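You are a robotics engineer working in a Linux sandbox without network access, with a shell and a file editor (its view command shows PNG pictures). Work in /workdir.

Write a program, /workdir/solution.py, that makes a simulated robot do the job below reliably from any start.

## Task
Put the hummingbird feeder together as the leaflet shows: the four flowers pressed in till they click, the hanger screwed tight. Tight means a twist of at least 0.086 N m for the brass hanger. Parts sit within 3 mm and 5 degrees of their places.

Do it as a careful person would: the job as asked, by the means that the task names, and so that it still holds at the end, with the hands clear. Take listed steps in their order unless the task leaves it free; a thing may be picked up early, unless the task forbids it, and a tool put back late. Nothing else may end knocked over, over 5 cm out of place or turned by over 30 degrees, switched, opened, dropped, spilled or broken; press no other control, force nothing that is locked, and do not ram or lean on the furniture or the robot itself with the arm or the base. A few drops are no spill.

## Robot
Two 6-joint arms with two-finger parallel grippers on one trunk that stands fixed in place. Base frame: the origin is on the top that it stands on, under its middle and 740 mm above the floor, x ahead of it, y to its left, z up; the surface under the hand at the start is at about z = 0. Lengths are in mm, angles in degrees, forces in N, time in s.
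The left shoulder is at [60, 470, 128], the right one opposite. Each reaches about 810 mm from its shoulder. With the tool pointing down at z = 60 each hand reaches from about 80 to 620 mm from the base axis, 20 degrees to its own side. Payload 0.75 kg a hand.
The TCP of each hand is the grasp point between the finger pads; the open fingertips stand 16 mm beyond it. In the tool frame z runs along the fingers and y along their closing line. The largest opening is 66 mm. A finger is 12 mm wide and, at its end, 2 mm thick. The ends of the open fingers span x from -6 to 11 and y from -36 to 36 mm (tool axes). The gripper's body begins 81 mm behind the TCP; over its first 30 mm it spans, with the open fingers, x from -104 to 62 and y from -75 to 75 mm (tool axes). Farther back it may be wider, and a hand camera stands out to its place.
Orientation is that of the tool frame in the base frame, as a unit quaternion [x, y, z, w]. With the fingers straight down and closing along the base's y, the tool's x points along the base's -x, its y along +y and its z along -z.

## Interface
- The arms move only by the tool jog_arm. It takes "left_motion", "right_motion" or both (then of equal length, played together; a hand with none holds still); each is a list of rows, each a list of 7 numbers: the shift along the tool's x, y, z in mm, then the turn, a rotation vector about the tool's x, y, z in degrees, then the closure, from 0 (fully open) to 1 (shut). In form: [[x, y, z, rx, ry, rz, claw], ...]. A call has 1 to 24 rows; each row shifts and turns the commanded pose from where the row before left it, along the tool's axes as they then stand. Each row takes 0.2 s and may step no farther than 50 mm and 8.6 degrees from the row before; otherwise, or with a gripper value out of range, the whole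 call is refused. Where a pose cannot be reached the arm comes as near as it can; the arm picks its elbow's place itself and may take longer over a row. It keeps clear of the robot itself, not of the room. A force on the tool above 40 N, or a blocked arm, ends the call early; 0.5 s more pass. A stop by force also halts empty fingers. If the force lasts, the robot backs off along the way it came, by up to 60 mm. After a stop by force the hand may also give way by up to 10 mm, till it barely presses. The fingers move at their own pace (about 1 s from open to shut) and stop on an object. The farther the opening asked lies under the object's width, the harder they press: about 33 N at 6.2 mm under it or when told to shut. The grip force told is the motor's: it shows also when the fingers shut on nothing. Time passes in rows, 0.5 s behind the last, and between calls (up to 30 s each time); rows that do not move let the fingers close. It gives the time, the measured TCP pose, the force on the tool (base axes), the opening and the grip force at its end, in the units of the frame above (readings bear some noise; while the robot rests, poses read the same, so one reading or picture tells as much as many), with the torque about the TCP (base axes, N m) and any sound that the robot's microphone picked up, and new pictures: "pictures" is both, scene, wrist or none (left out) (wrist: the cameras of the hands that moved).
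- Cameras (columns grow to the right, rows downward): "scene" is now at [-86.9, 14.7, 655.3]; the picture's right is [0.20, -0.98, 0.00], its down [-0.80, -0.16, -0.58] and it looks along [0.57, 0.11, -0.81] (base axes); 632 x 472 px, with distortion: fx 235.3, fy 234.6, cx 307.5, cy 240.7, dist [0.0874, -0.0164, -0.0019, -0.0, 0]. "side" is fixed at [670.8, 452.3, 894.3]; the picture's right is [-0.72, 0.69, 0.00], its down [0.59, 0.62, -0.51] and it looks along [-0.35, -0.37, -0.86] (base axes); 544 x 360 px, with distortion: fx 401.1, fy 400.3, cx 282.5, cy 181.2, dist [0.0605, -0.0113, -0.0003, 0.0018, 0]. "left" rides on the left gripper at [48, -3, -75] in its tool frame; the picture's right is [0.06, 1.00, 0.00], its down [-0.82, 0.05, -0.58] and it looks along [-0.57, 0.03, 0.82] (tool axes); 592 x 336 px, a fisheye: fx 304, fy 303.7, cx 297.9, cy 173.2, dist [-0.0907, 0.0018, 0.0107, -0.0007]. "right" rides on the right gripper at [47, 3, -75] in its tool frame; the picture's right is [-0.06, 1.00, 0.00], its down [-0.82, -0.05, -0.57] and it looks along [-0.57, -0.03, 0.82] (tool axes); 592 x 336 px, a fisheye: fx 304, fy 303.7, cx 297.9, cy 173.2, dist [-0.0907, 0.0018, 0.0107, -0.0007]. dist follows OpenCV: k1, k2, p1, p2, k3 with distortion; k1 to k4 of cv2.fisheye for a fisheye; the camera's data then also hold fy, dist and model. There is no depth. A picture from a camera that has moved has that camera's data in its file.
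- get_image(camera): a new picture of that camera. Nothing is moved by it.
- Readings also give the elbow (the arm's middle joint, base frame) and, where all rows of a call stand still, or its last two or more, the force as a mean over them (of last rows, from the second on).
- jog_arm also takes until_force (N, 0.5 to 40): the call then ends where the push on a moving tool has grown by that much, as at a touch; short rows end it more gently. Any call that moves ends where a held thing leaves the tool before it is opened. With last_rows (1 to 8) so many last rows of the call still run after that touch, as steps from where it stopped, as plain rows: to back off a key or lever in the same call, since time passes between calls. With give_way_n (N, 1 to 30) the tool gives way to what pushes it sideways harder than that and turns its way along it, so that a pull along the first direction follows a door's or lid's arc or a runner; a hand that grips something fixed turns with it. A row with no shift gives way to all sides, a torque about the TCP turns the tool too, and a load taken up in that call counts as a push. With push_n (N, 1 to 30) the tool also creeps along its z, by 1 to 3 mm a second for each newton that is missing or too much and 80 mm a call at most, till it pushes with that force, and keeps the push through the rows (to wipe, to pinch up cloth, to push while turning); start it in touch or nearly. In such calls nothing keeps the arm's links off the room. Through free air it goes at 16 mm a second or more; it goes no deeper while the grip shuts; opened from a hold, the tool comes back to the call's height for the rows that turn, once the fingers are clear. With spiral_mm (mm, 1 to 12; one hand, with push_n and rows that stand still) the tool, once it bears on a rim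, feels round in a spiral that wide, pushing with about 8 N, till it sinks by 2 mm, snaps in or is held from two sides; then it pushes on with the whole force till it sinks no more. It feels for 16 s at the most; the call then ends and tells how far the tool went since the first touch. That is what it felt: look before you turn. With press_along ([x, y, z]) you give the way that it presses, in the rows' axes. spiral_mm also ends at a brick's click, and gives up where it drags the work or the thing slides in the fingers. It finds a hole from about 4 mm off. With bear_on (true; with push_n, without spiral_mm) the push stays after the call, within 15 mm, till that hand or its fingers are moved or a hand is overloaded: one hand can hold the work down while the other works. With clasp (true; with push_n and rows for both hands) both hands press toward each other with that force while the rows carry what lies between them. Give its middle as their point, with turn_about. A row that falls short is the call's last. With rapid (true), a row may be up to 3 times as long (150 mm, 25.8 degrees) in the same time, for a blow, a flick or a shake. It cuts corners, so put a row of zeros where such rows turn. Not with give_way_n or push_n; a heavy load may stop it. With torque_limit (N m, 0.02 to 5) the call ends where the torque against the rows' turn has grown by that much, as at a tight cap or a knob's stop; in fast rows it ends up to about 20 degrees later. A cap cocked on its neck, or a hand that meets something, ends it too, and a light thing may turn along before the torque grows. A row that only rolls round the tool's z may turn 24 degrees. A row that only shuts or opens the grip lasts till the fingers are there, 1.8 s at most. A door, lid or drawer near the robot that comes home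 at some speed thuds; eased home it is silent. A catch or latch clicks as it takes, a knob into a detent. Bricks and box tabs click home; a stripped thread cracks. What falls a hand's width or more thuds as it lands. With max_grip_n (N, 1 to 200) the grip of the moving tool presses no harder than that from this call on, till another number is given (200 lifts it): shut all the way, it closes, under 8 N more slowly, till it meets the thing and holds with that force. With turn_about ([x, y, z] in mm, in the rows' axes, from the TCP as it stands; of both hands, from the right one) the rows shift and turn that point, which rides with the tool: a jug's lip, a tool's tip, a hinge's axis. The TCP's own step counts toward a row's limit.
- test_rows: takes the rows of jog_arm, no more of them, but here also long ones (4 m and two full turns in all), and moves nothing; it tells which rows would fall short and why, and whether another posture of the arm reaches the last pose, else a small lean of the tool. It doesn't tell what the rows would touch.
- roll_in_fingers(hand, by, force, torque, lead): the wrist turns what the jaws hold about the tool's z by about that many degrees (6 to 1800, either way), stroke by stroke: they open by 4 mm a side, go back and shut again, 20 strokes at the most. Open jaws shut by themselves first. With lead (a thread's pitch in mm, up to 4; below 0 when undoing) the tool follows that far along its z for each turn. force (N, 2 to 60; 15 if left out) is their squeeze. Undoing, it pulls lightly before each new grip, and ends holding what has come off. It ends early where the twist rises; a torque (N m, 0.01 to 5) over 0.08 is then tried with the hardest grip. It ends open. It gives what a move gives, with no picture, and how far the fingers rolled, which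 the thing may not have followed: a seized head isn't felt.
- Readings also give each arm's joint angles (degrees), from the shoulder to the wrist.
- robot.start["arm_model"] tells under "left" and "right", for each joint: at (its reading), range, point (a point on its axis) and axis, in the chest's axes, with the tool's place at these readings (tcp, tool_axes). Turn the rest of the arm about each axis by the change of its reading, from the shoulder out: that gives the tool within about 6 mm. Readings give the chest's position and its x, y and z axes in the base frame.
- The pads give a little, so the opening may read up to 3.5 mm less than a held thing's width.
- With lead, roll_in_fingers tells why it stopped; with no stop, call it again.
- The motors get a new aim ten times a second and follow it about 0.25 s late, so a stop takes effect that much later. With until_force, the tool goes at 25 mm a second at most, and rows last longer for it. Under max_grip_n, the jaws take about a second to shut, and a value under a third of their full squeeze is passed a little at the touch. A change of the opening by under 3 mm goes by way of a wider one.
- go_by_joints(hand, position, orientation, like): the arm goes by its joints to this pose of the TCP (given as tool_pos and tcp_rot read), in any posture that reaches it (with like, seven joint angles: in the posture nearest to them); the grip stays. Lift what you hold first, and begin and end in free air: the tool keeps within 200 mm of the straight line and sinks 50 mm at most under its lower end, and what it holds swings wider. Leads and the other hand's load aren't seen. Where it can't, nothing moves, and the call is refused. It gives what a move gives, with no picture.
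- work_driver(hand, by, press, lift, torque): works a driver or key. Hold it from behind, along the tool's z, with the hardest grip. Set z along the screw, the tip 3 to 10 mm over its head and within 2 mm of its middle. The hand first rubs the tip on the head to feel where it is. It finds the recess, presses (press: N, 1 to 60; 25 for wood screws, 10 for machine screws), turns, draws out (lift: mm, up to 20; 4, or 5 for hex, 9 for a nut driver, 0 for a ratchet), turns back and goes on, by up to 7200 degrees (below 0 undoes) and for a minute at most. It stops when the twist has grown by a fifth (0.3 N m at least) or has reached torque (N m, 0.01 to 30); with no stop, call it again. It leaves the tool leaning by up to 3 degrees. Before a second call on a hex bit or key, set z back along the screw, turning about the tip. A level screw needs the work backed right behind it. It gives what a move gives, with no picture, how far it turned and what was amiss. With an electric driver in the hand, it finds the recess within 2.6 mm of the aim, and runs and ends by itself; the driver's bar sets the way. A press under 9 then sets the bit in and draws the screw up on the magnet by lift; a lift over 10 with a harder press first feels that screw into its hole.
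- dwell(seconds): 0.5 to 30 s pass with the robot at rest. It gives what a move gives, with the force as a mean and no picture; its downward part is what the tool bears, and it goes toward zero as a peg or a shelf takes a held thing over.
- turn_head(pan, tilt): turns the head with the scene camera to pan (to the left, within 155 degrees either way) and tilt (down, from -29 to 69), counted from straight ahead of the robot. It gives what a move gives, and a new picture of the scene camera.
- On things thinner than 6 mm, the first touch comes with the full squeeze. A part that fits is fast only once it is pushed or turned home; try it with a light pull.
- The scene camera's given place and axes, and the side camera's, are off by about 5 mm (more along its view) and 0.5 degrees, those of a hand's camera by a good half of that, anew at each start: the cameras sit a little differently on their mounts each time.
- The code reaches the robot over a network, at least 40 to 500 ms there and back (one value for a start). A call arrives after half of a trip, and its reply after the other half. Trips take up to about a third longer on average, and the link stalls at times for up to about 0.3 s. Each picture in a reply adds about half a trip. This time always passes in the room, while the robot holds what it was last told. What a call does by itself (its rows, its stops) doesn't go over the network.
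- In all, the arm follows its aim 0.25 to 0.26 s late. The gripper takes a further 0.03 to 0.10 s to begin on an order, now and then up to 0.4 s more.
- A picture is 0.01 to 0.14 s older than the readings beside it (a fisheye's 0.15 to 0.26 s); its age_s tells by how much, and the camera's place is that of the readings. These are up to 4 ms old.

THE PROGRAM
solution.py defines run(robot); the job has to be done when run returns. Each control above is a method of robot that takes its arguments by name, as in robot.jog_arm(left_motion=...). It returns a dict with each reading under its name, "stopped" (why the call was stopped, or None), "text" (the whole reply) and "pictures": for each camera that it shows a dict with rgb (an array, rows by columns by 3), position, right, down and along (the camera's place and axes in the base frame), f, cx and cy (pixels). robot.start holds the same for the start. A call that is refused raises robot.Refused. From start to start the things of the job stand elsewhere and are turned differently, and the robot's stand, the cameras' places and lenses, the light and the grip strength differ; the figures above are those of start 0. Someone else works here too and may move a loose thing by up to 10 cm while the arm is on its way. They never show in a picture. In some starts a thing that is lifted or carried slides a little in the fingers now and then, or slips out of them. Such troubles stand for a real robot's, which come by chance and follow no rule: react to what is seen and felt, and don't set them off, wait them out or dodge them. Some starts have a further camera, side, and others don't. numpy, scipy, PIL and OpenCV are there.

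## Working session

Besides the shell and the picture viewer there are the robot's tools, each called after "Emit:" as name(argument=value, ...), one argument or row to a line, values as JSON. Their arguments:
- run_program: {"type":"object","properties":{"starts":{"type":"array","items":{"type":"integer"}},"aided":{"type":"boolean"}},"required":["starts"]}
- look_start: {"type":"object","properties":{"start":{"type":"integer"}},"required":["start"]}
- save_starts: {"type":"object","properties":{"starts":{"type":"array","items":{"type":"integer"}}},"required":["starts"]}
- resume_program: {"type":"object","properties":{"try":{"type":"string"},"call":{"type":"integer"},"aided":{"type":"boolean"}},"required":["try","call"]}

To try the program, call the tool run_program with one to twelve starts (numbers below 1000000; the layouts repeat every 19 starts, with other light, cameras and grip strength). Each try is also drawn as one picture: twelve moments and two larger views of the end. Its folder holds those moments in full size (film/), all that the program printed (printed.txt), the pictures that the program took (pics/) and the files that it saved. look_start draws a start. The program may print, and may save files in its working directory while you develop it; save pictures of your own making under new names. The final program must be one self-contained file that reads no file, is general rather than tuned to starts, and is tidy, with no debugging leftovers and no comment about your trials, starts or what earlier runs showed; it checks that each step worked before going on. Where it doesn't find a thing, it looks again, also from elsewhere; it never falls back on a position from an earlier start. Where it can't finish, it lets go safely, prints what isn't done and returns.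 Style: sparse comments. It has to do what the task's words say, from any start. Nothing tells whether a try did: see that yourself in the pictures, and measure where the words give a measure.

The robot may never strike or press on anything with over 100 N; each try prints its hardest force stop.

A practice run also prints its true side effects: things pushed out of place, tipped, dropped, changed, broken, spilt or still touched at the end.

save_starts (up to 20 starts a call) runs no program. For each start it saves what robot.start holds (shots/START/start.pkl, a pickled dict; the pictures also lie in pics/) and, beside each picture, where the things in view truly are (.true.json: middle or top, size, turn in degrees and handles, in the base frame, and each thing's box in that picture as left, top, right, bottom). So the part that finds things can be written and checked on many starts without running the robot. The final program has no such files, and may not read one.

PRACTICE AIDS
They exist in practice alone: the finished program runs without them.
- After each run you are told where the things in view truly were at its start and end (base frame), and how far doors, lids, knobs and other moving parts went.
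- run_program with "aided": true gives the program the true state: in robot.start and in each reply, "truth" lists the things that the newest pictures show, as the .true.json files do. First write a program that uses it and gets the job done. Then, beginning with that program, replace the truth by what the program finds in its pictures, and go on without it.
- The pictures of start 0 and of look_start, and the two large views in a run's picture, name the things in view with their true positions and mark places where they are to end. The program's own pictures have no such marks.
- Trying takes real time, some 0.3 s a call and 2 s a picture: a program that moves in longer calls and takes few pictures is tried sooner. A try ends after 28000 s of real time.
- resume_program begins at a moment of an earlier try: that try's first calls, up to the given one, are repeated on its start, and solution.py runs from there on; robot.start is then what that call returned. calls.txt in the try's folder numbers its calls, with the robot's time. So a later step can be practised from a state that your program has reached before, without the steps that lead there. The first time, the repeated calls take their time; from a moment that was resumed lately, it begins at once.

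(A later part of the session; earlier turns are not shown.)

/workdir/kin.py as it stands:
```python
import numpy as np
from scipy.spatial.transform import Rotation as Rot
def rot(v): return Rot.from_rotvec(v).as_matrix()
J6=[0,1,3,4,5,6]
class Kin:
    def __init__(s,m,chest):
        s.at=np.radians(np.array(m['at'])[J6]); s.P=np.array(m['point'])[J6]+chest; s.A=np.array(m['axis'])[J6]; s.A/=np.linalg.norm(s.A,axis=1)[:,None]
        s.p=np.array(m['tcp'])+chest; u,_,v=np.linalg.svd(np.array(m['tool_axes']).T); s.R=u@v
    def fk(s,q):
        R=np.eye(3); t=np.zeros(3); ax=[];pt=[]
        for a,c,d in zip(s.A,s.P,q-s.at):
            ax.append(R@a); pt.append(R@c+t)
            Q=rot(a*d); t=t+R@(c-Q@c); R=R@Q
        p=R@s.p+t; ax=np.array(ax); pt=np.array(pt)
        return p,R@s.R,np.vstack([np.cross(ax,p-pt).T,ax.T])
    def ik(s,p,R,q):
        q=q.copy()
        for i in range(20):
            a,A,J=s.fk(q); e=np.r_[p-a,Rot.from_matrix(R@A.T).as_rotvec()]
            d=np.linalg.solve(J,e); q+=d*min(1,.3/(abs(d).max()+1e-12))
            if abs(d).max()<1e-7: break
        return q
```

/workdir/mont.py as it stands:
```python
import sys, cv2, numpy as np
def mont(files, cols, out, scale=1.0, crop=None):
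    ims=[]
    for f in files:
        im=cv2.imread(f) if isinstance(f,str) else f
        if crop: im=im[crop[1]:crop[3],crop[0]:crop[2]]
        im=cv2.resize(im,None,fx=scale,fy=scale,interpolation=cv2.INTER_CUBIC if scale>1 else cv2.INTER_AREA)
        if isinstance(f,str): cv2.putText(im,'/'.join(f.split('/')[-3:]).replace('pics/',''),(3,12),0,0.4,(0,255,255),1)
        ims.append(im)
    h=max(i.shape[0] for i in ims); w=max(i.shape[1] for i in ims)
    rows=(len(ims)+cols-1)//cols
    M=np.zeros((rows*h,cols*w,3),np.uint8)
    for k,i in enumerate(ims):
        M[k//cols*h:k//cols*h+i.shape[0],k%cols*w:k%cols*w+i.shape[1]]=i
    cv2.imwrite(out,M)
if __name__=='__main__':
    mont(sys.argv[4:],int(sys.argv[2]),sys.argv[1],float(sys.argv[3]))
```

View /workdir/v/a.png

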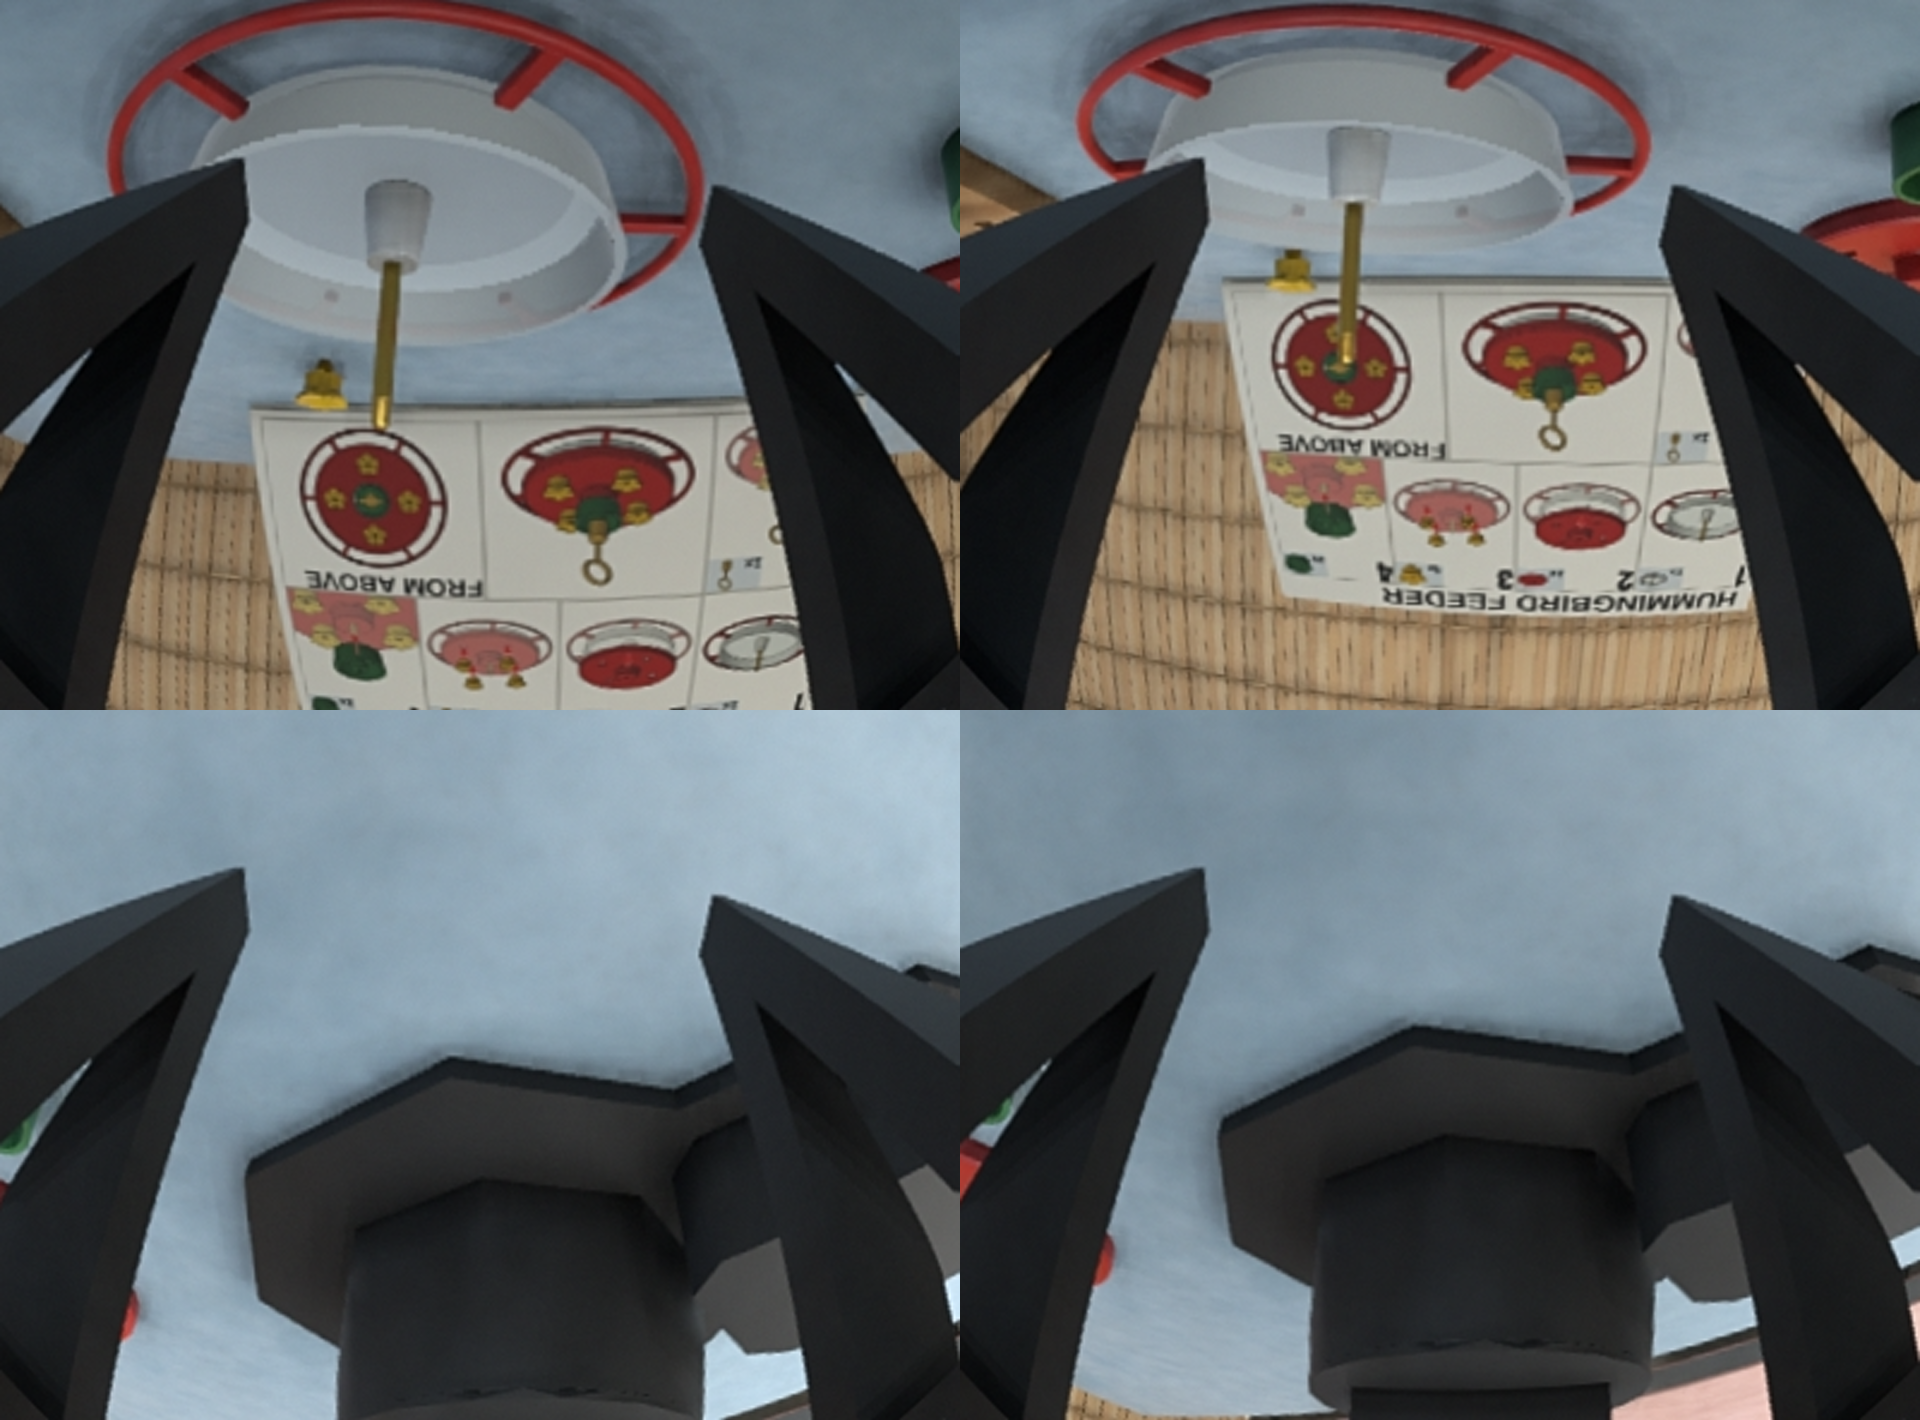

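View /workdir/v/b.png

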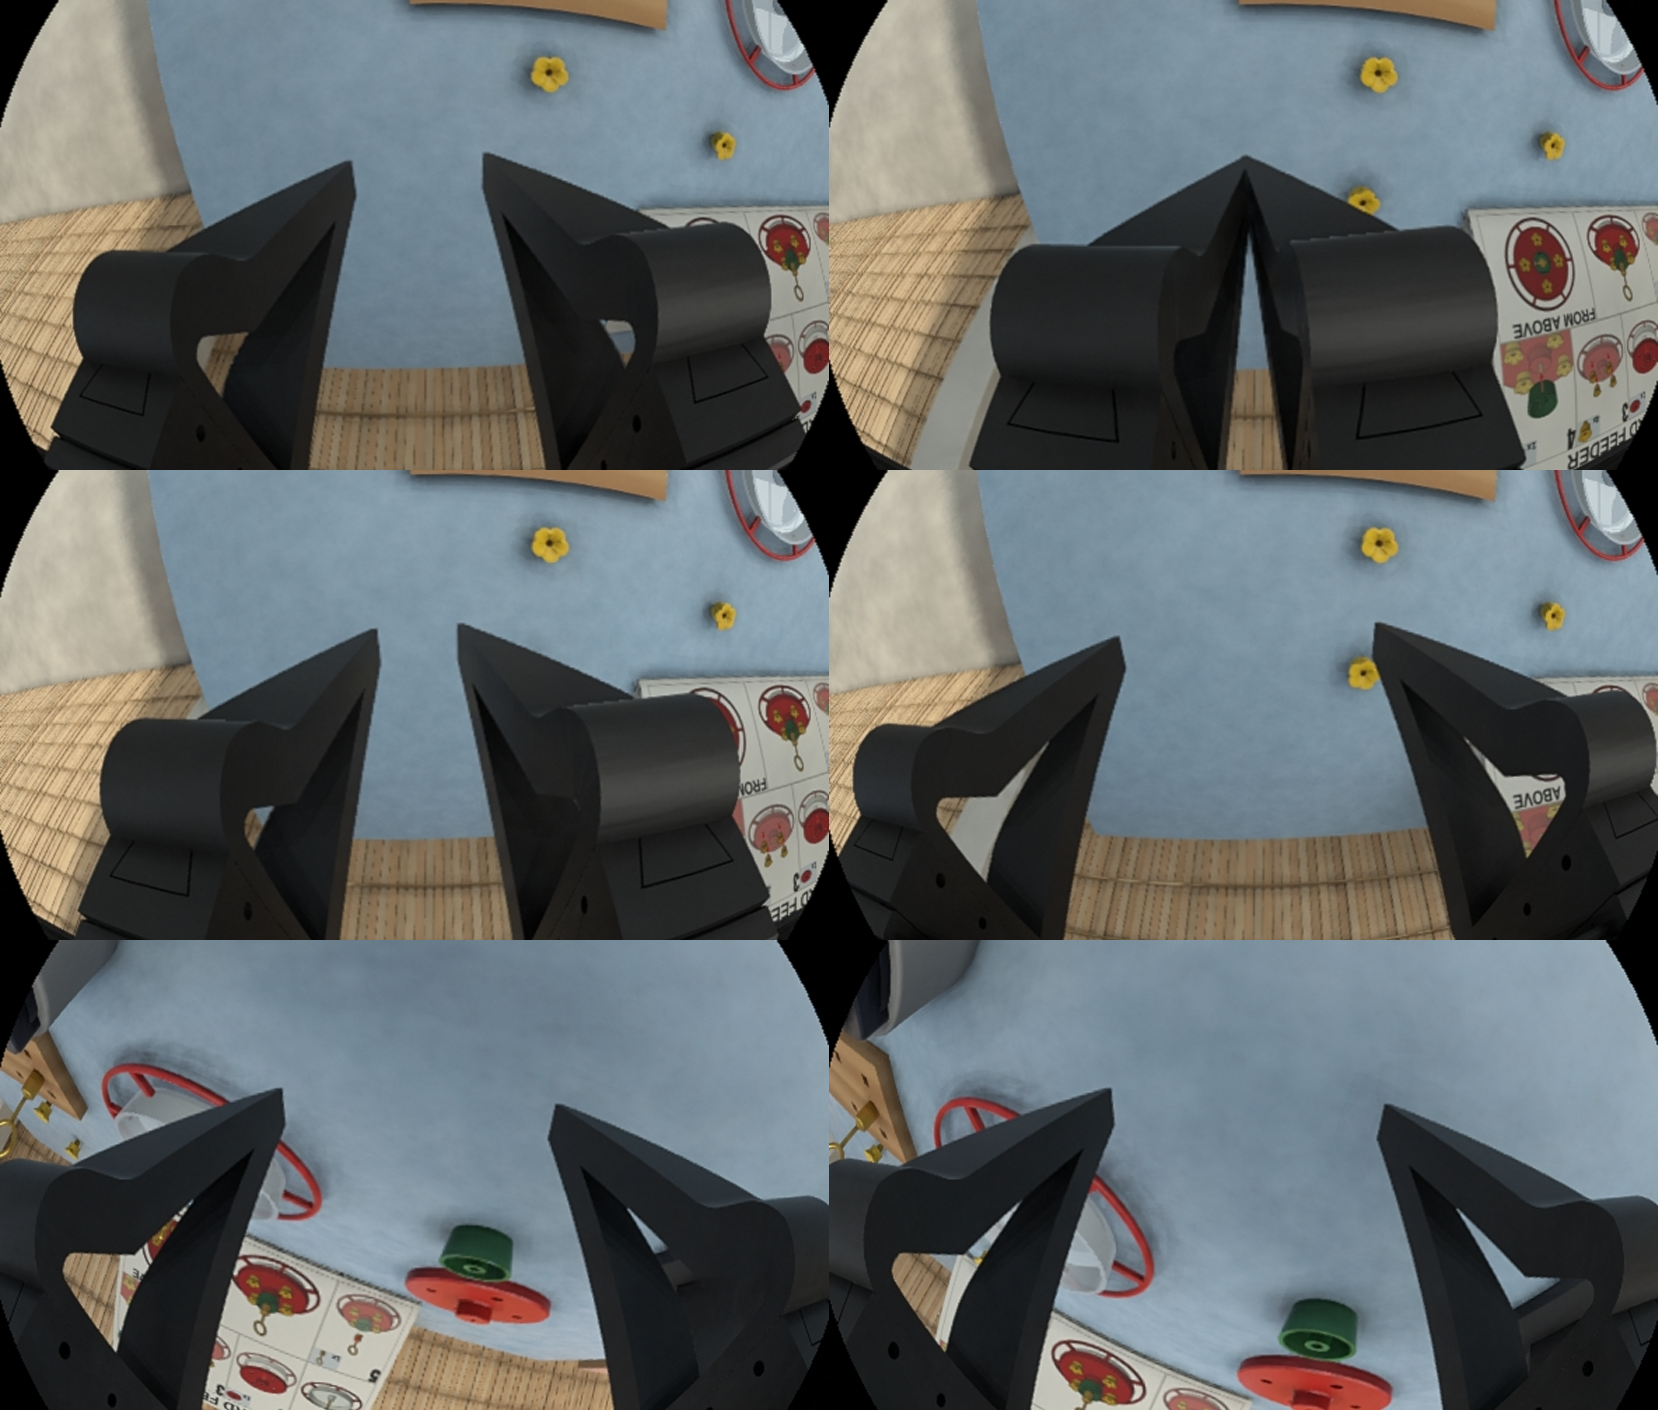

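```bash
cd /workdir; python3 - <<'E'
import pickle,cv2,numpy as np
from kin import *
from mont import mont
np.set_printoptions(precision=1,suppress=True,linewidth=200)
for run in ('12','16'):
  D=pickle.load(open(f'runs/005_start{run}/log.pkl','rb'))
  last=0
  for i,l in enumerate(D['log']):
    r=l['r'];h=l['h']
    p=np.array(r[h+'_tool_pos']); R=Rot.from_quat(r[h+'_tcp_rot']).as_matrix()
    e=np.degrees(Rot.from_matrix(R@l['cmd'][1].T).as_rotvec())
    extra={k:v for k,v in r.items() if not any(k.startswith(x) for x in('left_','right_','chest','head','clock','text','truth')) and v and 'joints allow' not in k}
    if extra or abs(np.linalg.norm(e)-last)>3: print(run,i,h,l['cmd'][0],p-l['cmd'][0],e,r[h+'_joint angles'],extra)
    last=np.linalg.norm(e)
im=[p['pic']['rgb'][...,::-1].copy() for p in D['pics']]
mont([im[i][0:260,130:470] for i in (13,19,20,21,22,28,29,30)],4,'v/a.png',1.4)
mont([im[i][0:260,130:470] for i in (34,38,42,46,47,48,49,50)],4,'v/b.png',1.4)
E
```

```text
12 9 left [163.1  57.  133.1] [18.8 23.  -0.3] [-0.  -0.8 63.4] [73.0, 11.7, 0.0, 93.2, -0.7, 75.2, -175.1] {}
12 18 left [272.4 340.   90.3] [-311.7  -31.1   -2.1] [-0.5 -1.  17.4] [122.9, -25.8, 0.0, 142.8, -1.3, 63.3, 175.0] {'left hand out of reach, approached as far as the arm can': 'row 3 (row 3: joint 6 at its end (1 is at the shoulder); short by 2.0 mm and 7.0 degrees)'}
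12 19 left [293.9 384.4  90.3] [-326.1  -37.5   -2.1] [-0.8 -0.7 43.7] [128.1, -34.3, 0.0, 148.2, -1.0, 66.4, 86.3] {'left hand out of reach, approached as far as the arm can': "row 14 (row 14: the arm would meet the robot's body; short by 3.0 mm and 8.0 degrees)"}
12 20 left [298.1 327.6  90.3] [-329.3   20.5   -2.1] [   1.4   -0.7 -137.8] [128.1, -34.3, 0.0, 148.2, -1.0, 66.7, 84.9] {}
12 21 left [319.6 372.   90.3] [-337.6  -62.5   -3.5] [   1.3    0.2 -156.1] [116.5, -27.8, 0.0, 144.5, -0.6, 64.1, 174.8] {'left hand out of reach, approached as far as the arm can': 'row 14 (row 14: joint 6 at its end (1 is at the shoulder); short by 2.0 mm and 7.0 degrees)'}
12 22 left [295.4 356.3  95.4] [-313.2  -47.3   -8.4] [  5.7 -21.9  83.5] [116.4, -27.8, 0.0, 144.4, -0.7, 64.0, 175.3] {'left hand out of reach, approached as far as the arm can': 'row 1 (row 1: joint 6 at its end (1 is at the shoulder); short by 2.0 mm and 7.0 degrees)'}
12 23 left [243.3 352.1  76. ] [-258.3  -44.5    9.9] [-10.3  15.8  55.2] [115.3, -26.6, 0.0, 143.9, -0.5, 64.6, 175.4] {'left hand out of reach, approached as far as the arm can': 'row 1 (row 1: joint 6 at its end (1 is at the shoulder); short by 6.0 mm and 5.0 degrees)'}
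12 24 left [235.6 385.2  60.2] [-257.1  -77.5   21.8] [-10.5  29.2  75.6] [121.0, -22.4, 0.0, 141.9, -4.3, 66.5, 175.5] {'left hand out of reach, approached as far as the arm can': 'row 2 (row 2: joint 6 at its end (1 is at the shoulder); short by 6.0 mm and 3.0 degrees)'}
12 25 left [218.1 393.6  53.5] [-244.6  -94.9   31.3] [-12.   37.3  74.2] [121.4, -14.9, 0.0, 136.0, -4.7, 72.4, 175.8] {'left hand out of reach, approached as far as the arm can': 'row 2 (row 2: joint 6 at its end (1 is at the shoulder); short by 11.0 mm and 8.0 degrees)'}
12 26 left [276. 356. 170.] [-244.    11.4  -43.9] [-9.  24.9 75.3] [63.6, -70.5, 0.0, 156.0, 21.0, 81.7, 113.6] {'left hand out of reach, approached as far as the arm can': "row 6 (row 6: the arm would meet the robot's body; short by 13.0 mm and 5.0 degrees)"}
12 38 left [300. 350. 250.] [-238.1   44.5  -63.8] [-10.3  24.7  68.7] [4.2, -65.0, 0.0, 143.8, 23.9, 111.9, 80.9] {'left hand out of reach, approached as far as the arm can': "row 8 (row 8: the arm would meet the robot's body; short by 21.0 mm and 7.0 degrees)"}
12 39 right [ 305. -188.  170.] [-1.4 -5.2  1.9] [ 0.4  0.  -0.7] [48.5, 2.6, 0.0, 97.7, 0.3, 79.6, 0.1] {}
12 51 right [356.   9. 170.] [  2.7 -11.9   2.5] [ 0.1 -0.1 -1.6] [57.4, 53.4, 0.0, 14.5, 0.0, 112.1, 0.6] {'right hand out of reach, approached as far as the arm can': 'row 7 (row 7: the arm is stretched; short by 11.0 mm and 1.0 degrees)'}
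12 61 right [ 126.6 -323.    47.3] [-0.4 10.2  7.5] [-10.3  19.3 -49.1] [73.8, -33.2, 0.0, 155.5, -7.4, 49.2, 63.3] {'right hand out of reach, approached as far as the arm can': "row 4 (row 4: the arm would meet the robot's body; short by 2.0 mm and 7.0 degrees)"}
16 9 left [248.7  -3.9 133.1] [14.5 22.5  0. ] [ 0.1 -0.5 63.9] [66.0, 28.8, 0.0, 66.8, -0.5, 84.5, -174.9] {}
16 20 left [364.2 237.6  90.3] [-275.8    3.8   -2.6] [ 0.1 -0.4  5.1] [83.3, -17.3, 0.0, 136.2, -0.4, 61.1, 174.9] {}
16 21 left [391.5 278.6  90.3] [-301.9  -37.3   -2.4] [  -0.2    0.1 -113.7] [82.5, -17.3, 0.0, 136.1, 0.1, 61.1, 175.0] {'left hand out of reach, approached as far as the arm can': 'row 1 (row 1: joint 6 at its end (1 is at the shoulder); short by 2.0 mm and 7.0 degrees)'}
16 22 left [365.4 266.4  95.4] [-274.7  -25.3   -7.3] [ 12.2 -21.3 125.1] [82.2, -17.3, 0.0, 136.1, 0.2, 61.1, 175.0] {'left hand out of reach, approached as far as the arm can': 'row 1 (row 1: joint 6 at its end (1 is at the shoulder); short by 2.0 mm and 7.0 degrees)'}
16 23 left [313.2 269.4  76. ] [-221.1  -27.6   10. ] [-14.9  15.3  96. ] [81.9, -16.4, 0.0, 135.7, 0.1, 61.6, 175.0] {'left hand out of reach, approached as far as the arm can': 'row 1 (row 1: joint 6 at its end (1 is at the shoulder); short by 6.0 mm and 5.0 degrees)'}
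16 29 left [182.9 346.   56.1] [-152.6 -247.3   57.8] [-17.3   9.3  58.2] [95.8, -4.2, 0.0, 119.6, -3.3, 46.0, 174.8] {'left hand out of reach, approached as far as the arm can': 'row 4 (row 4: joint 6 at its end (1 is at the shoulder); short by 1.0 mm and 7.0 degrees)'}
16 39 right [ 521. -314.  170.] [-3.   0.  -1.2] [ 0.6  0.5 -0.1] [18.5, 25.9, 0.0, 64.7, 0.7, 89.7, -0.1] {}
16 51 right [ 504. -111.  170.] [-21.2  -1.4  -1.3] [-0.1  0.7  2.3] [40.1, 54.0, 0.0, 14.0, 0.3, 112.6, -1.0] {'right hand out of reach, approached as far as the arm can': 'row 12 (row 12: the arm is stretched; short by 19.0 mm and 2.0 degrees)'}
```

View /workdir/v/a.png

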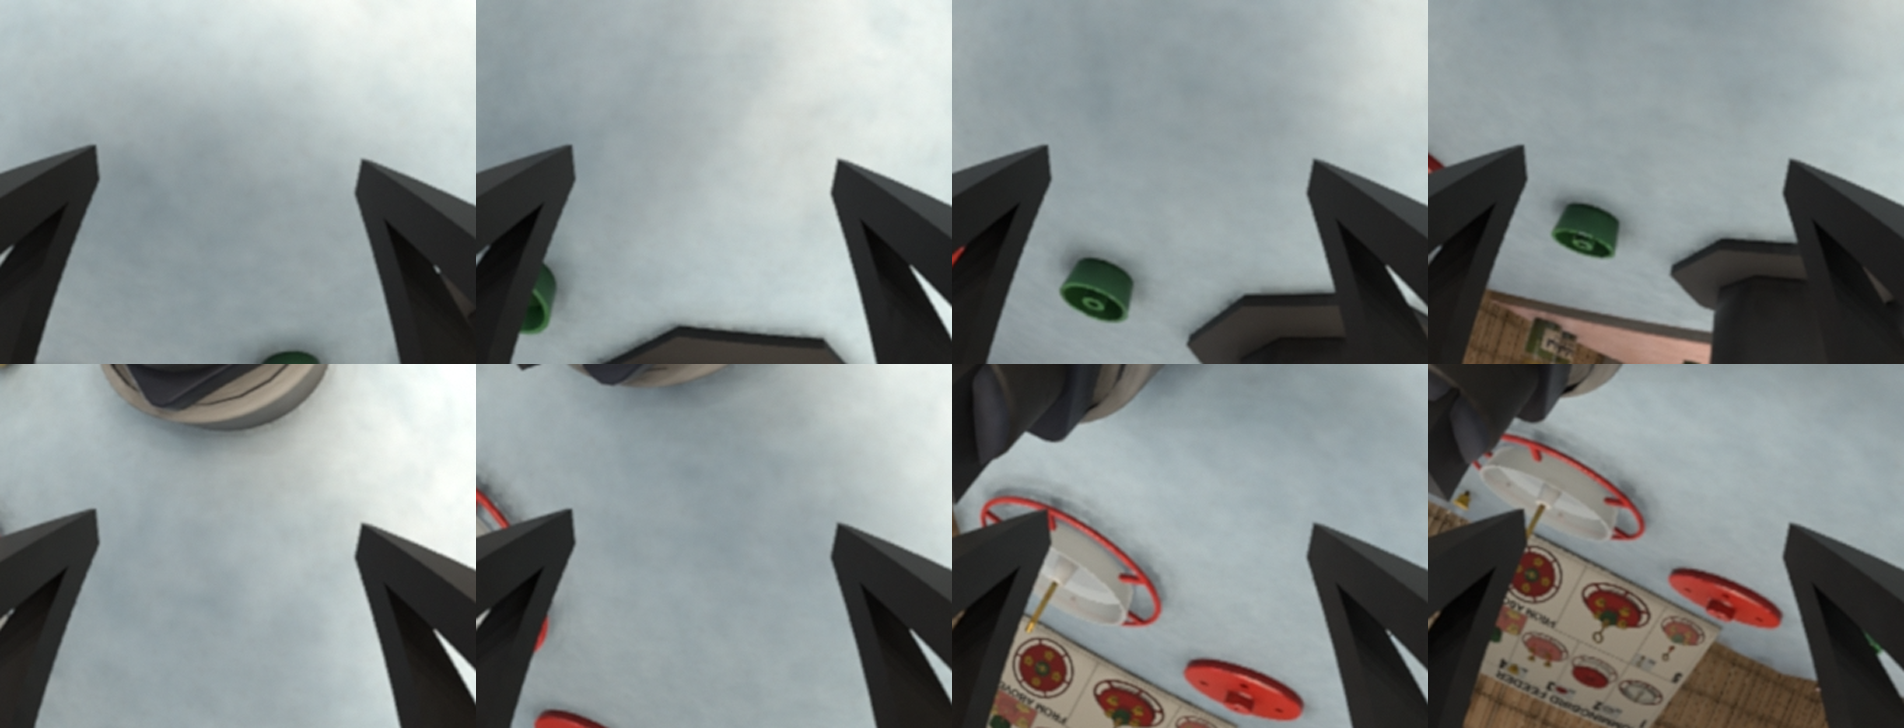

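View /workdir/v/b.png

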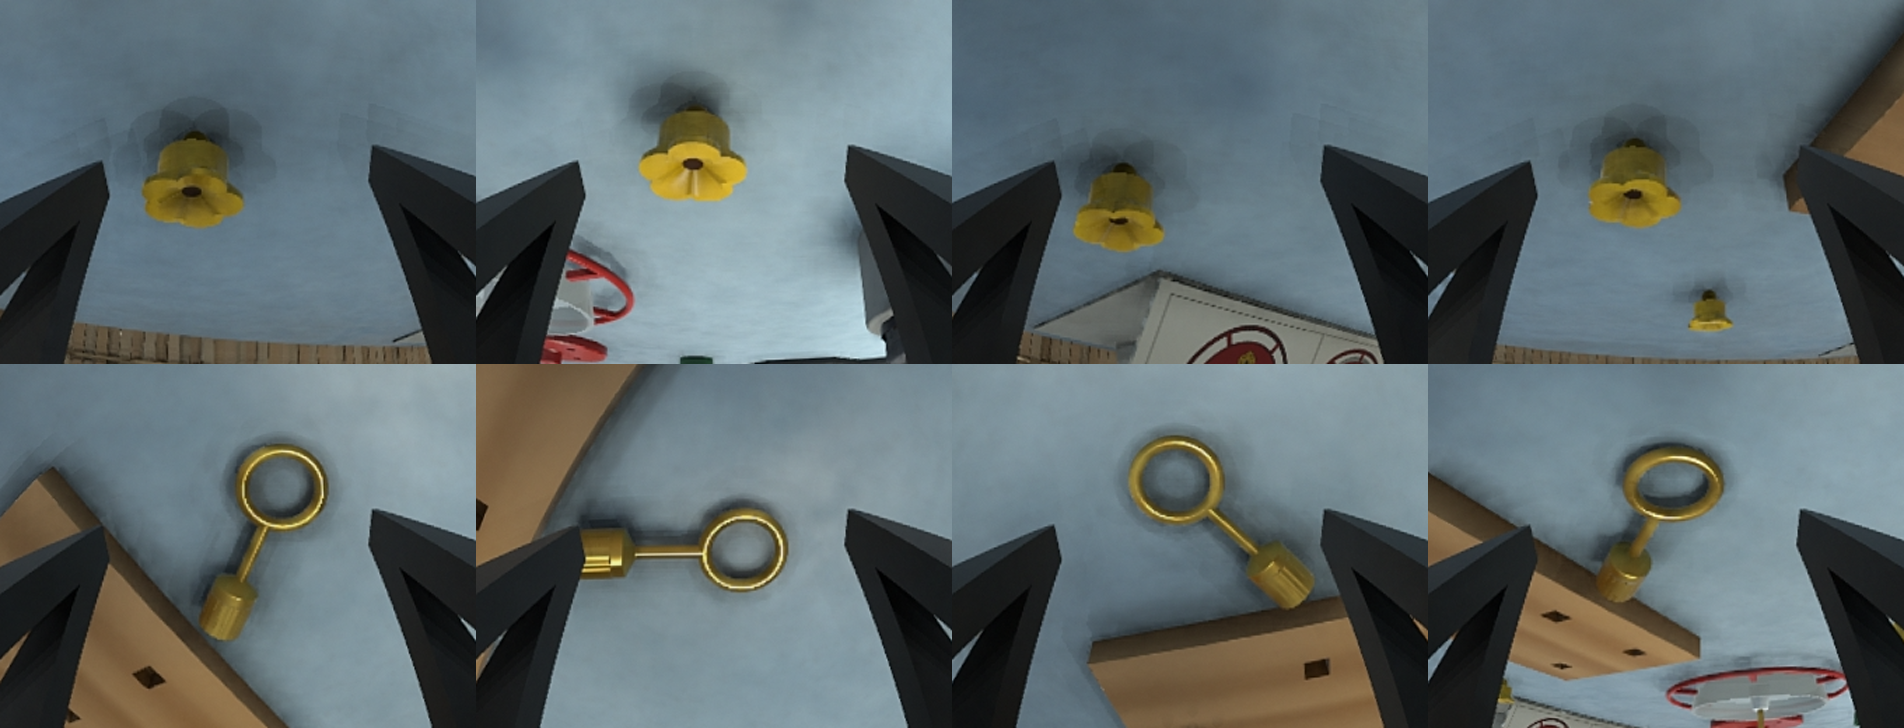

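```bash
cd /workdir; cat > an1.py <<'E'
import pickle,sys,numpy as np,cv2
from kin import *
from scipy.optimize import least_squares
np.set_printoptions(precision=2,suppress=True,linewidth=200)
for run in ('2','5'):
  D=pickle.load(open('runs/003_start'+run+'/log.pkl','rb'))
  K=Kin(D['model']['right'],np.array([0,0,128.]))
  for seg in (D['log'][1:117],D['log'][117:]):
    Q=[];TAU=[]
    for l in seg:
        r=l['r']; q0=np.radians(np.array(r['right_joint angles'])[J6])
        p=np.array(r['right_tool_pos']); R=Rot.from_quat(r['right_tcp_rot']).as_matrix()
        Q.append(K.ik(p,R,q0))
    Q=np.array(Q)
    off=np.mean([np.array(l['r']['right_tool_pos'])-l['cmd'][0] for l in seg],0)
    print('go err',np.array(seg[0]['r']['right_tool_pos'])-seg[0]['cmd'][0],'mean off',off, 'ik-vs-read',np.degrees(Q[0])-np.array(seg[0]['r']['right_joint angles'])[J6])
    QC=np.array([K.ik(l['cmd'][0]+off,l['cmd'][1],q) for l,q in zip(seg,Q)])
    lag=np.degrees(QC-Q); dq=np.degrees(np.diff(Q,axis=0))
    F=np.array([np.r_[l['r'].get('right_mean force',l['r']['right_wrist_force']),l['r']['right_torque']] for l in seg])
    X=[]
    for q,f in zip(Q,F):
        J=K.fk(q)[2].copy(); J[:3]/=1000
        X.append(np.r_[(J[:3].T@f[:3])[:3],(J[3:].T@f[3:])])
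    X=np.array(X)
    for j in range(6):
        a=lag[1:,j][dq[:,j]>.15]; b=lag[1:,j][dq[:,j]<-.15]
        A=np.c_[F,np.ones(len(F))]; c=np.linalg.lstsq(A,lag[:,j],rcond=None)[0]
        print(j,'lag+ %.2f (%.2f) lag- %.2f (%.2f)'%(a.mean(),a.std(),b.mean(),b.std()),'regress',c,'res %.2f of %.2f'%((A@c-lag[:,j]).std(),lag[:,j].std()))
    if run=='2' and seg[0]['cmd'][0][0]<300:
      for l,e in zip(seg[4:76],lag[4:]): print(l['tag'],l['cmd'][0],np.array(l['r']['right_tool_pos'])-l['cmd'][0]-off,e)
E
python3 an1.py
```

```text
go err [ -0.4  -3.6 -10.6] mean off [ -0.45  -1.28 -14.09] ik-vs-read [-0.03 -0.05  0.09  0.07 -0.03 -0.07]
0 lag+ 0.15 (0.09) lag- -0.26 (0.15) regress [ 0.14 -0.11 -0.01 -0.13  0.25  1.5  -0.07] res 0.14 of 0.22
1 lag+ -1.42 (0.49) lag- -2.70 (0.33) regress [-0.05 -0.07  0.19  0.8   0.44 -0.01 -1.82] res 0.36 of 0.69
2 lag+ 3.73 (0.46) lag- 3.04 (0.91) regress [ 0.04 -0.05  0.16 -2.24  0.83 -0.15  3.41] res 0.71 of 0.80
3 lag+ 0.17 (0.15) lag- -0.10 (0.16) regress [ 0.03 -0.02  0.02 -0.57 -1.71 -0.02  0.12] res 0.12 of 0.14
4 lag+ -3.12 (0.52) lag- -3.27 (0.31) regress [-0.    0.01  0.    1.96 -0.91  0.04 -3.17] res 0.41 of 0.42
5 lag+ 0.23 (0.15) lag- -0.43 (0.18) regress [-0.03  0.02 -0.02 -0.42  0.85  3.81 -0.18] res 0.16 of 0.30
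go err [-0.6  1.3 -4.5] mean off [-1.43 -1.58 -5.28] ik-vs-read [ 0.06 -0.04 -0.04 -0.07  0.04  0.13]
0 lag+ 0.21 (0.22) lag- -0.47 (0.25) regress [ 0.23 -0.23 -0.04 -0.16  0.66 -0.05 -0.17] res 0.23 of 0.37
1 lag+ -0.36 (0.20) lag- -1.13 (0.19) regress [-0.07 -0.11  0.15 -0.28 -0.87 -0.12 -0.66] res 0.17 of 0.39
2 lag+ 1.14 (0.17) lag- 0.16 (0.21) regress [-0.02  0.09  0.16  0.12 -0.26  1.17  0.73] res 0.17 of 0.48
3 lag+ 0.20 (0.18) lag- -0.20 (0.19) regress [-0.05  0.04  0.06 -1.94 -2.79  0.85  0.18] res 0.17 of 0.22
4 lag+ -0.89 (0.20) lag- -1.22 (0.20) regress [ 0.05 -0.04 -0.03  1.15 -0.21 -0.88 -1.06] res 0.17 of 0.21
5 lag+ 0.09 (0.39) lag- -0.58 (0.39) regress [ 0.16 -0.13 -0.1   0.96  2.93  1.32 -0.38] res 0.33 of 0.46
ax0 [ 252. -280.  160.] [-0.67  0.98  0.18] [-0.55 -0.84  0.81  0.41 -1.19 -0.88]
ax0 [ 254. -280.  160.] [-2.37  0.58  0.18] [-0.74 -0.56  0.55  0.41 -1.21 -1.07]
ax0 [ 256. -280.  160.] [-3.37 -0.32  0.28] [-0.69 -0.24  0.27  0.34 -1.17 -1.01]
ax0 [ 258. -280.  160.] [-3.17 -1.42 -0.62] [-0.44 -0.22  0.07  0.27 -1.07 -0.74]
ax0 [ 260. -280.  160.] [-4.47 -1.02 -0.62] [-0.69 -0.09 -0.05  0.27 -1.07 -0.98]
ax0 [ 262. -280.  160.] [-3.77 -0.42 -0.32] [-0.73 -0.19  0.11  0.35 -1.05 -1.05]
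ax0 [ 260. -280.  160.] [-1.57 -0.32 -0.22] [-0.43 -0.5   0.43  0.35 -1.05 -0.75]
ax0 [ 258. -280.  160.] [ 0.53 -0.32 -0.12] [-0.13 -0.79  0.71  0.35 -1.06 -0.45]
ax0 [ 256. -280.  160.] [ 2.23 -0.52 -0.12] [ 0.21 -1.05  0.96  0.27 -1.12 -0.09]
ax0 [ 254. -280.  160.] [3.23 0.28 0.38] [ 0.19 -1.21  1.21  0.35 -1.13 -0.13]
ax0 [ 252. -280.  160.] [3.63 1.48 0.48] [ 0.07 -1.42  1.42  0.34 -1.13 -0.24]
ax0 [ 250. -280.  160.] [2.63 0.68 0.58] [ 0.05 -1.07  1.1   0.33 -1.01 -0.26]
ax0 [ 248. -280.  160.] [2.53 0.68 0.68] [ 0.04 -1.05  1.1   0.33 -1.02 -0.27]
ax0 [ 246. -280.  160.] [2.73 0.78 1.18] [ 0.07 -1.07  1.21  0.32 -1.12 -0.24]
ax0 [ 244. -280.  160.] [2.63 1.08 1.68] [ 0.01 -1.07  1.31  0.32 -1.21 -0.29]
ax0 [ 242. -280.  160.] [2.63 0.98 0.98] [ 0.04 -1.09  1.18  0.31 -1.07 -0.27]
ax0 [ 240. -280.  160.] [ 2.23 -0.22  0.68] [ 0.16 -1.    1.03  0.3  -1.17 -0.14]
ax0 [ 238. -280.  160.] [3.03 0.28 0.98] [ 0.22 -1.05  1.13  0.3  -1.06 -0.09]
ax0 [ 240. -280.  160.] [0.93 0.38 0.98] [-0.13 -0.79  0.9   0.3  -1.09 -0.44]
ax0 [ 242. -280.  160.] [-0.77  0.38  0.98] [-0.41 -0.56  0.69  0.3  -1.12 -0.71]
ax0 [ 244. -280.  160.] [-1.27 -0.72  0.28] [-0.32 -0.48  0.49  0.31 -1.14 -0.62]
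ax0 [ 246. -280.  160.] [-2.37 -1.22 -0.42] [-0.41 -0.41  0.28  0.31 -1.17 -0.72]
ax0 [ 248. -280.  160.] [-1.67  0.28  0.18] [-0.53 -0.57  0.55  0.32 -1.12 -0.84]
ax0 [ 250. -280.  160.] [-2.67 -0.02 -0.42] [-0.64 -0.53  0.4   0.32 -1.17 -0.95]
ax1 [ 250. -278.  160.] [-2.17 -1.52 -0.52] [-0.33 -0.4   0.26  0.32 -1.16 -0.64]
ax1 [ 250. -276.  160.] [-1.37 -2.52 -0.52] [-0.   -0.31  0.18  0.24 -1.08 -0.29]
ax1 [ 250. -274.  160.] [-1.07 -2.42 -0.32] [ 0.03 -0.36  0.26  0.23 -1.12 -0.26]
ax1 [ 250. -272.  160.] [-0.87 -2.52 -0.12] [ 0.08 -0.36  0.3   0.22 -1.17 -0.21]
ax1 [ 250. -270.  160.] [-0.77 -2.82 -1.02] [ 0.08 -0.43  0.2   0.3  -1.07 -0.23]
ax1 [ 250. -268.  160.] [-0.27 -2.92 -1.12] [ 0.17 -0.49  0.23  0.3  -1.05 -0.14]
ax1 [ 250. -270.  160.] [-0.17 -0.72 -0.92] [-0.13 -0.79  0.56  0.29 -1.07 -0.44]
ax1 [ 250. -272.  160.] [-0.17  1.38 -0.82] [-0.43 -1.08  0.85  0.29 -1.08 -0.74]
ax1 [ 250. -274.  160.] [-0.17  3.28 -0.52] [-0.72 -1.21  1.04  0.3  -0.97 -1.02]
ax1 [ 250. -276.  160.] [ 0.03  2.68 -0.22] [-0.61 -1.03  0.92  0.31 -0.87 -0.92]
ax1 [ 250. -278.  160.] [ 0.73  3.08 -0.12] [-0.58 -1.17  1.07  0.32 -0.87 -0.89]
ax1 [ 250. -280.  160.] [ 0.23  3.18 -0.12] [-0.62 -1.17  1.06  0.24 -0.94 -0.91]
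ax1 [ 250. -282.  160.] [-0.07  3.08  0.18] [-0.72 -1.05  1.    0.33 -0.93 -1.03]
ax1 [ 250. -284.  160.] [ 0.73  2.58 -0.42] [-0.53 -1.23  1.04  0.33 -0.95 -0.85]
ax1 [ 250. -286.  160.] [ 0.23  2.38 -0.02] [-0.58 -1.    0.91  0.34 -0.87 -0.9 ]
ax1 [ 250. -288.  160.] [ 0.33  3.38 -0.42] [-0.67 -1.23  1.03  0.26 -0.85 -0.97]
ax1 [ 250. -290.  160.] [-0.07  3.58  0.08] [-0.77 -1.06  0.97  0.26 -0.8  -1.07]
ax1 [ 250. -292.  160.] [1.23 2.78 0.38] [-0.46 -1.12  1.08  0.27 -0.84 -0.76]
ax1 [ 250. -290.  160.] [1.13 0.58 0.28] [-0.12 -0.82  0.79  0.27 -0.86 -0.42]
ax1 [ 250. -288.  160.] [ 0.73 -1.12  0.28] [ 0.09 -0.64  0.63  0.27 -1.04 -0.21]
ax1 [ 250. -286.  160.] [-0.37 -1.42  0.08] [-0.03 -0.46  0.43  0.27 -1.02 -0.33]
ax1 [ 250. -284.  160.] [-0.97 -2.52 -0.42] [ 0.05 -0.37  0.24  0.26 -1.09 -0.25]
ax1 [ 250. -282.  160.] [-1.07 -2.72 -0.02] [ 0.01 -0.25  0.22  0.34 -1.1  -0.31]
ax1 [ 250. -280.  160.] [-0.67 -3.32 -0.22] [ 0.22 -0.29  0.21  0.25 -1.14 -0.07]
ax2 [ 250. -280.  162.] [-0.67 -3.02 -1.62] [ 0.18 -0.4   0.04  0.25 -0.85 -0.12]
ax2 [ 250. -280.  164.] [-0.57 -3.02 -1.52] [ 0.13 -0.57  0.21  0.33 -1.1  -0.29]
ax2 [ 250. -280.  166.] [-0.87 -2.92 -2.62] [ 0.13 -0.65  0.06  0.25 -0.96 -0.27]
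ax2 [ 250. -280.  168.] [-0.47 -2.42 -2.52] [ 0.12 -0.76  0.19  0.25 -0.97 -0.29]
ax2 [ 250. -280.  170.] [-0.37 -2.62 -3.02] [ 0.16 -0.77  0.1   0.25 -0.87 -0.13]
ax2 [ 250. -280.  172.] [-0.17 -2.12 -3.62] [ 0.18 -0.83  0.04  0.17 -0.67 -0.21]
ax2 [ 250. -280.  170.] [-0.07 -1.92 -1.42] [ 0.16 -0.77  0.42  0.17 -1.1  -0.11]
ax2 [ 250. -280.  168.] [ 1.03 -1.02  0.48] [ 0.13 -0.68  0.72  0.25 -1.09 -0.16]
ax2 [ 250. -280.  166.] [ 1.43 -0.62  2.38] [ 0.07 -0.54  0.96  0.33 -1.23 -0.24]
ax2 [ 250. -280.  164.] [2.03 0.28 3.68] [ 0.14 -0.46  1.15  0.17 -1.17 -0.13]
ax2 [ 250. -280.  162.] [2.43 0.98 4.68] [ 0.04 -0.5   1.39  0.25 -1.29 -0.25]
ax2 [ 250. -280.  160.] [2.03 0.38 4.98] [ 0.07 -0.35  1.3   0.25 -1.36 -0.22]
ax2 [ 250. -280.  158.] [2.03 0.48 3.88] [ 0.05 -0.41  1.14  0.25 -1.14 -0.24]
ax2 [ 250. -280.  156.] [2.03 0.98 3.78] [-0.02 -0.48  1.19  0.25 -1.12 -0.32]
ax2 [ 250. -280.  154.] [1.83 0.78 3.58] [-0.02 -0.43  1.11  0.25 -1.09 -0.32]
ax2 [ 250. -280.  152.] [1.63 0.58 4.08] [-0.02 -0.34  1.13  0.25 -1.19 -0.32]
ax2 [ 250. -280.  150.] [1.53 0.18 3.88] [ 0.02 -0.28  1.03  0.25 -1.16 -0.28]
ax2 [ 250. -280.  148.] [1.33 0.38 4.78] [-0.04 -0.22  1.16  0.25 -1.34 -0.34]
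ax2 [ 250. -280.  150.] [ 0.83 -0.02  2.58] [-0.05 -0.34  0.83  0.25 -1.06 -0.35]
ax2 [ 250. -280.  152.] [ 0.13 -0.72  0.58] [-0.05 -0.48  0.56  0.25 -0.97 -0.35]
ax2 [ 250. -280.  154.] [-0.57 -1.42 -1.02] [ 0.01 -0.66  0.4   0.17 -1.04 -0.27]
ax2 [ 250. -280.  156.] [-0.67 -1.42 -2.02] [-0.01 -0.81  0.34  0.17 -0.99 -0.28]
ax2 [ 250. -280.  158.] [-1.17 -1.92 -2.92] [-0.06 -0.88  0.22  0.25 -1.04 -0.36]
ax2 [ 250. -280.  160.] [-1.07 -1.92 -3.92] [ 0.01 -1.    0.13  0.17 -0.92 -0.26]
go err [-0.6 -4.6 -9.7] mean off [ -0.25  -1.51 -14.  ] ik-vs-read [-0.06 -0.04  0.09  0.02 -0.1  -0.01]
0 lag+ 0.18 (0.13) lag- -0.36 (0.11) regress [ 0.2  -0.16  0.    0.18  0.79  1.55 -0.04] res 0.14 of 0.26
1 lag+ -1.46 (0.39) lag- -2.69 (0.34) regress [-0.07 -0.05  0.15  0.24  0.93  0.43 -1.9 ] res 0.32 of 0.64
2 lag+ 3.68 (0.50) lag- 3.28 (0.68) regress [-0.03 -0.02  0.25 -0.92 -0.67 -0.21  3.59] res 0.56 of 0.62
3 lag+ 0.17 (0.18) lag- -0.19 (0.12) regress [-0.03  0.02  0.02 -1.21 -1.56 -0.08  0.01] res 0.12 of 0.15
4 lag+ -3.27 (0.33) lag- -3.34 (0.34) regress [ 0.03  0.01 -0.09  0.97  0.65 -0.1  -3.35] res 0.31 of 0.33
5 lag+ 0.27 (0.20) lag- -0.40 (0.20) regress [ 0.06 -0.04 -0.02 -0.06  0.55  3.65 -0.08] res 0.17 of 0.31
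go err [-1.3  0.7 -4.7] mean off [-1.56 -1.81 -5.18] ik-vs-read [ 0.12  0.03  0.02 -0.09 -0.08  0.03]
0 lag+ 0.35 (0.12) lag- -0.43 (0.11) regress [ 0.22 -0.23  0.02  1.41  0.91  0.42 -0.04] res 0.16 of 0.34
1 lag+ -0.36 (0.16) lag- -1.09 (0.23) regress [-0.08 -0.11  0.17 -0.09 -1.11 -0.01 -0.63] res 0.14 of 0.37
2 lag+ 1.09 (0.21) lag- 0.24 (0.14) regress [ 0.03  0.07  0.12  0.53  0.58 -0.03  0.7 ] res 0.16 of 0.43
3 lag+ 0.20 (0.15) lag- -0.15 (0.14) regress [-0.03  0.04  0.   -2.05 -1.79  0.59  0.07] res 0.11 of 0.15
4 lag+ -0.86 (0.14) lag- -1.16 (0.18) regress [-0.01 -0.01  0.    0.67 -0.82  0.39 -1.04] res 0.15 of 0.18
5 lag+ 0.24 (0.26) lag- -0.43 (0.19) regress [ 0.14 -0.13 -0.    2.3   2.3   1.2  -0.12] res 0.19 of 0.34
```

```bash
cd /workdir
python3 - <<'E'
import pickle,cv2,numpy as np
from mont import mont
r=lambda f: cv2.imread('runs/002_start2/pics/'+f)
D=pickle.load(open('runs/005_start16/log.pkl','rb'))
im=[p['pic']['rgb'][...,::-1].copy() for p in D['pics']]
z=lambda a,x,y,w=110: cv2.resize(a[y:y+w,x:x+w],(620,620),interpolation=cv2.INTER_NEAREST)
mont([z(r('029_left.png'),245,45),z(r('029_left.png'),355,25),z(r('037_left.png'),245,35,135),z(r('060_right.png'),230,60),z(r('048_right.png'),225,65),z(im[48],180,85,130)],3,'v/a.png')
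E
```

```text
(no output)
```

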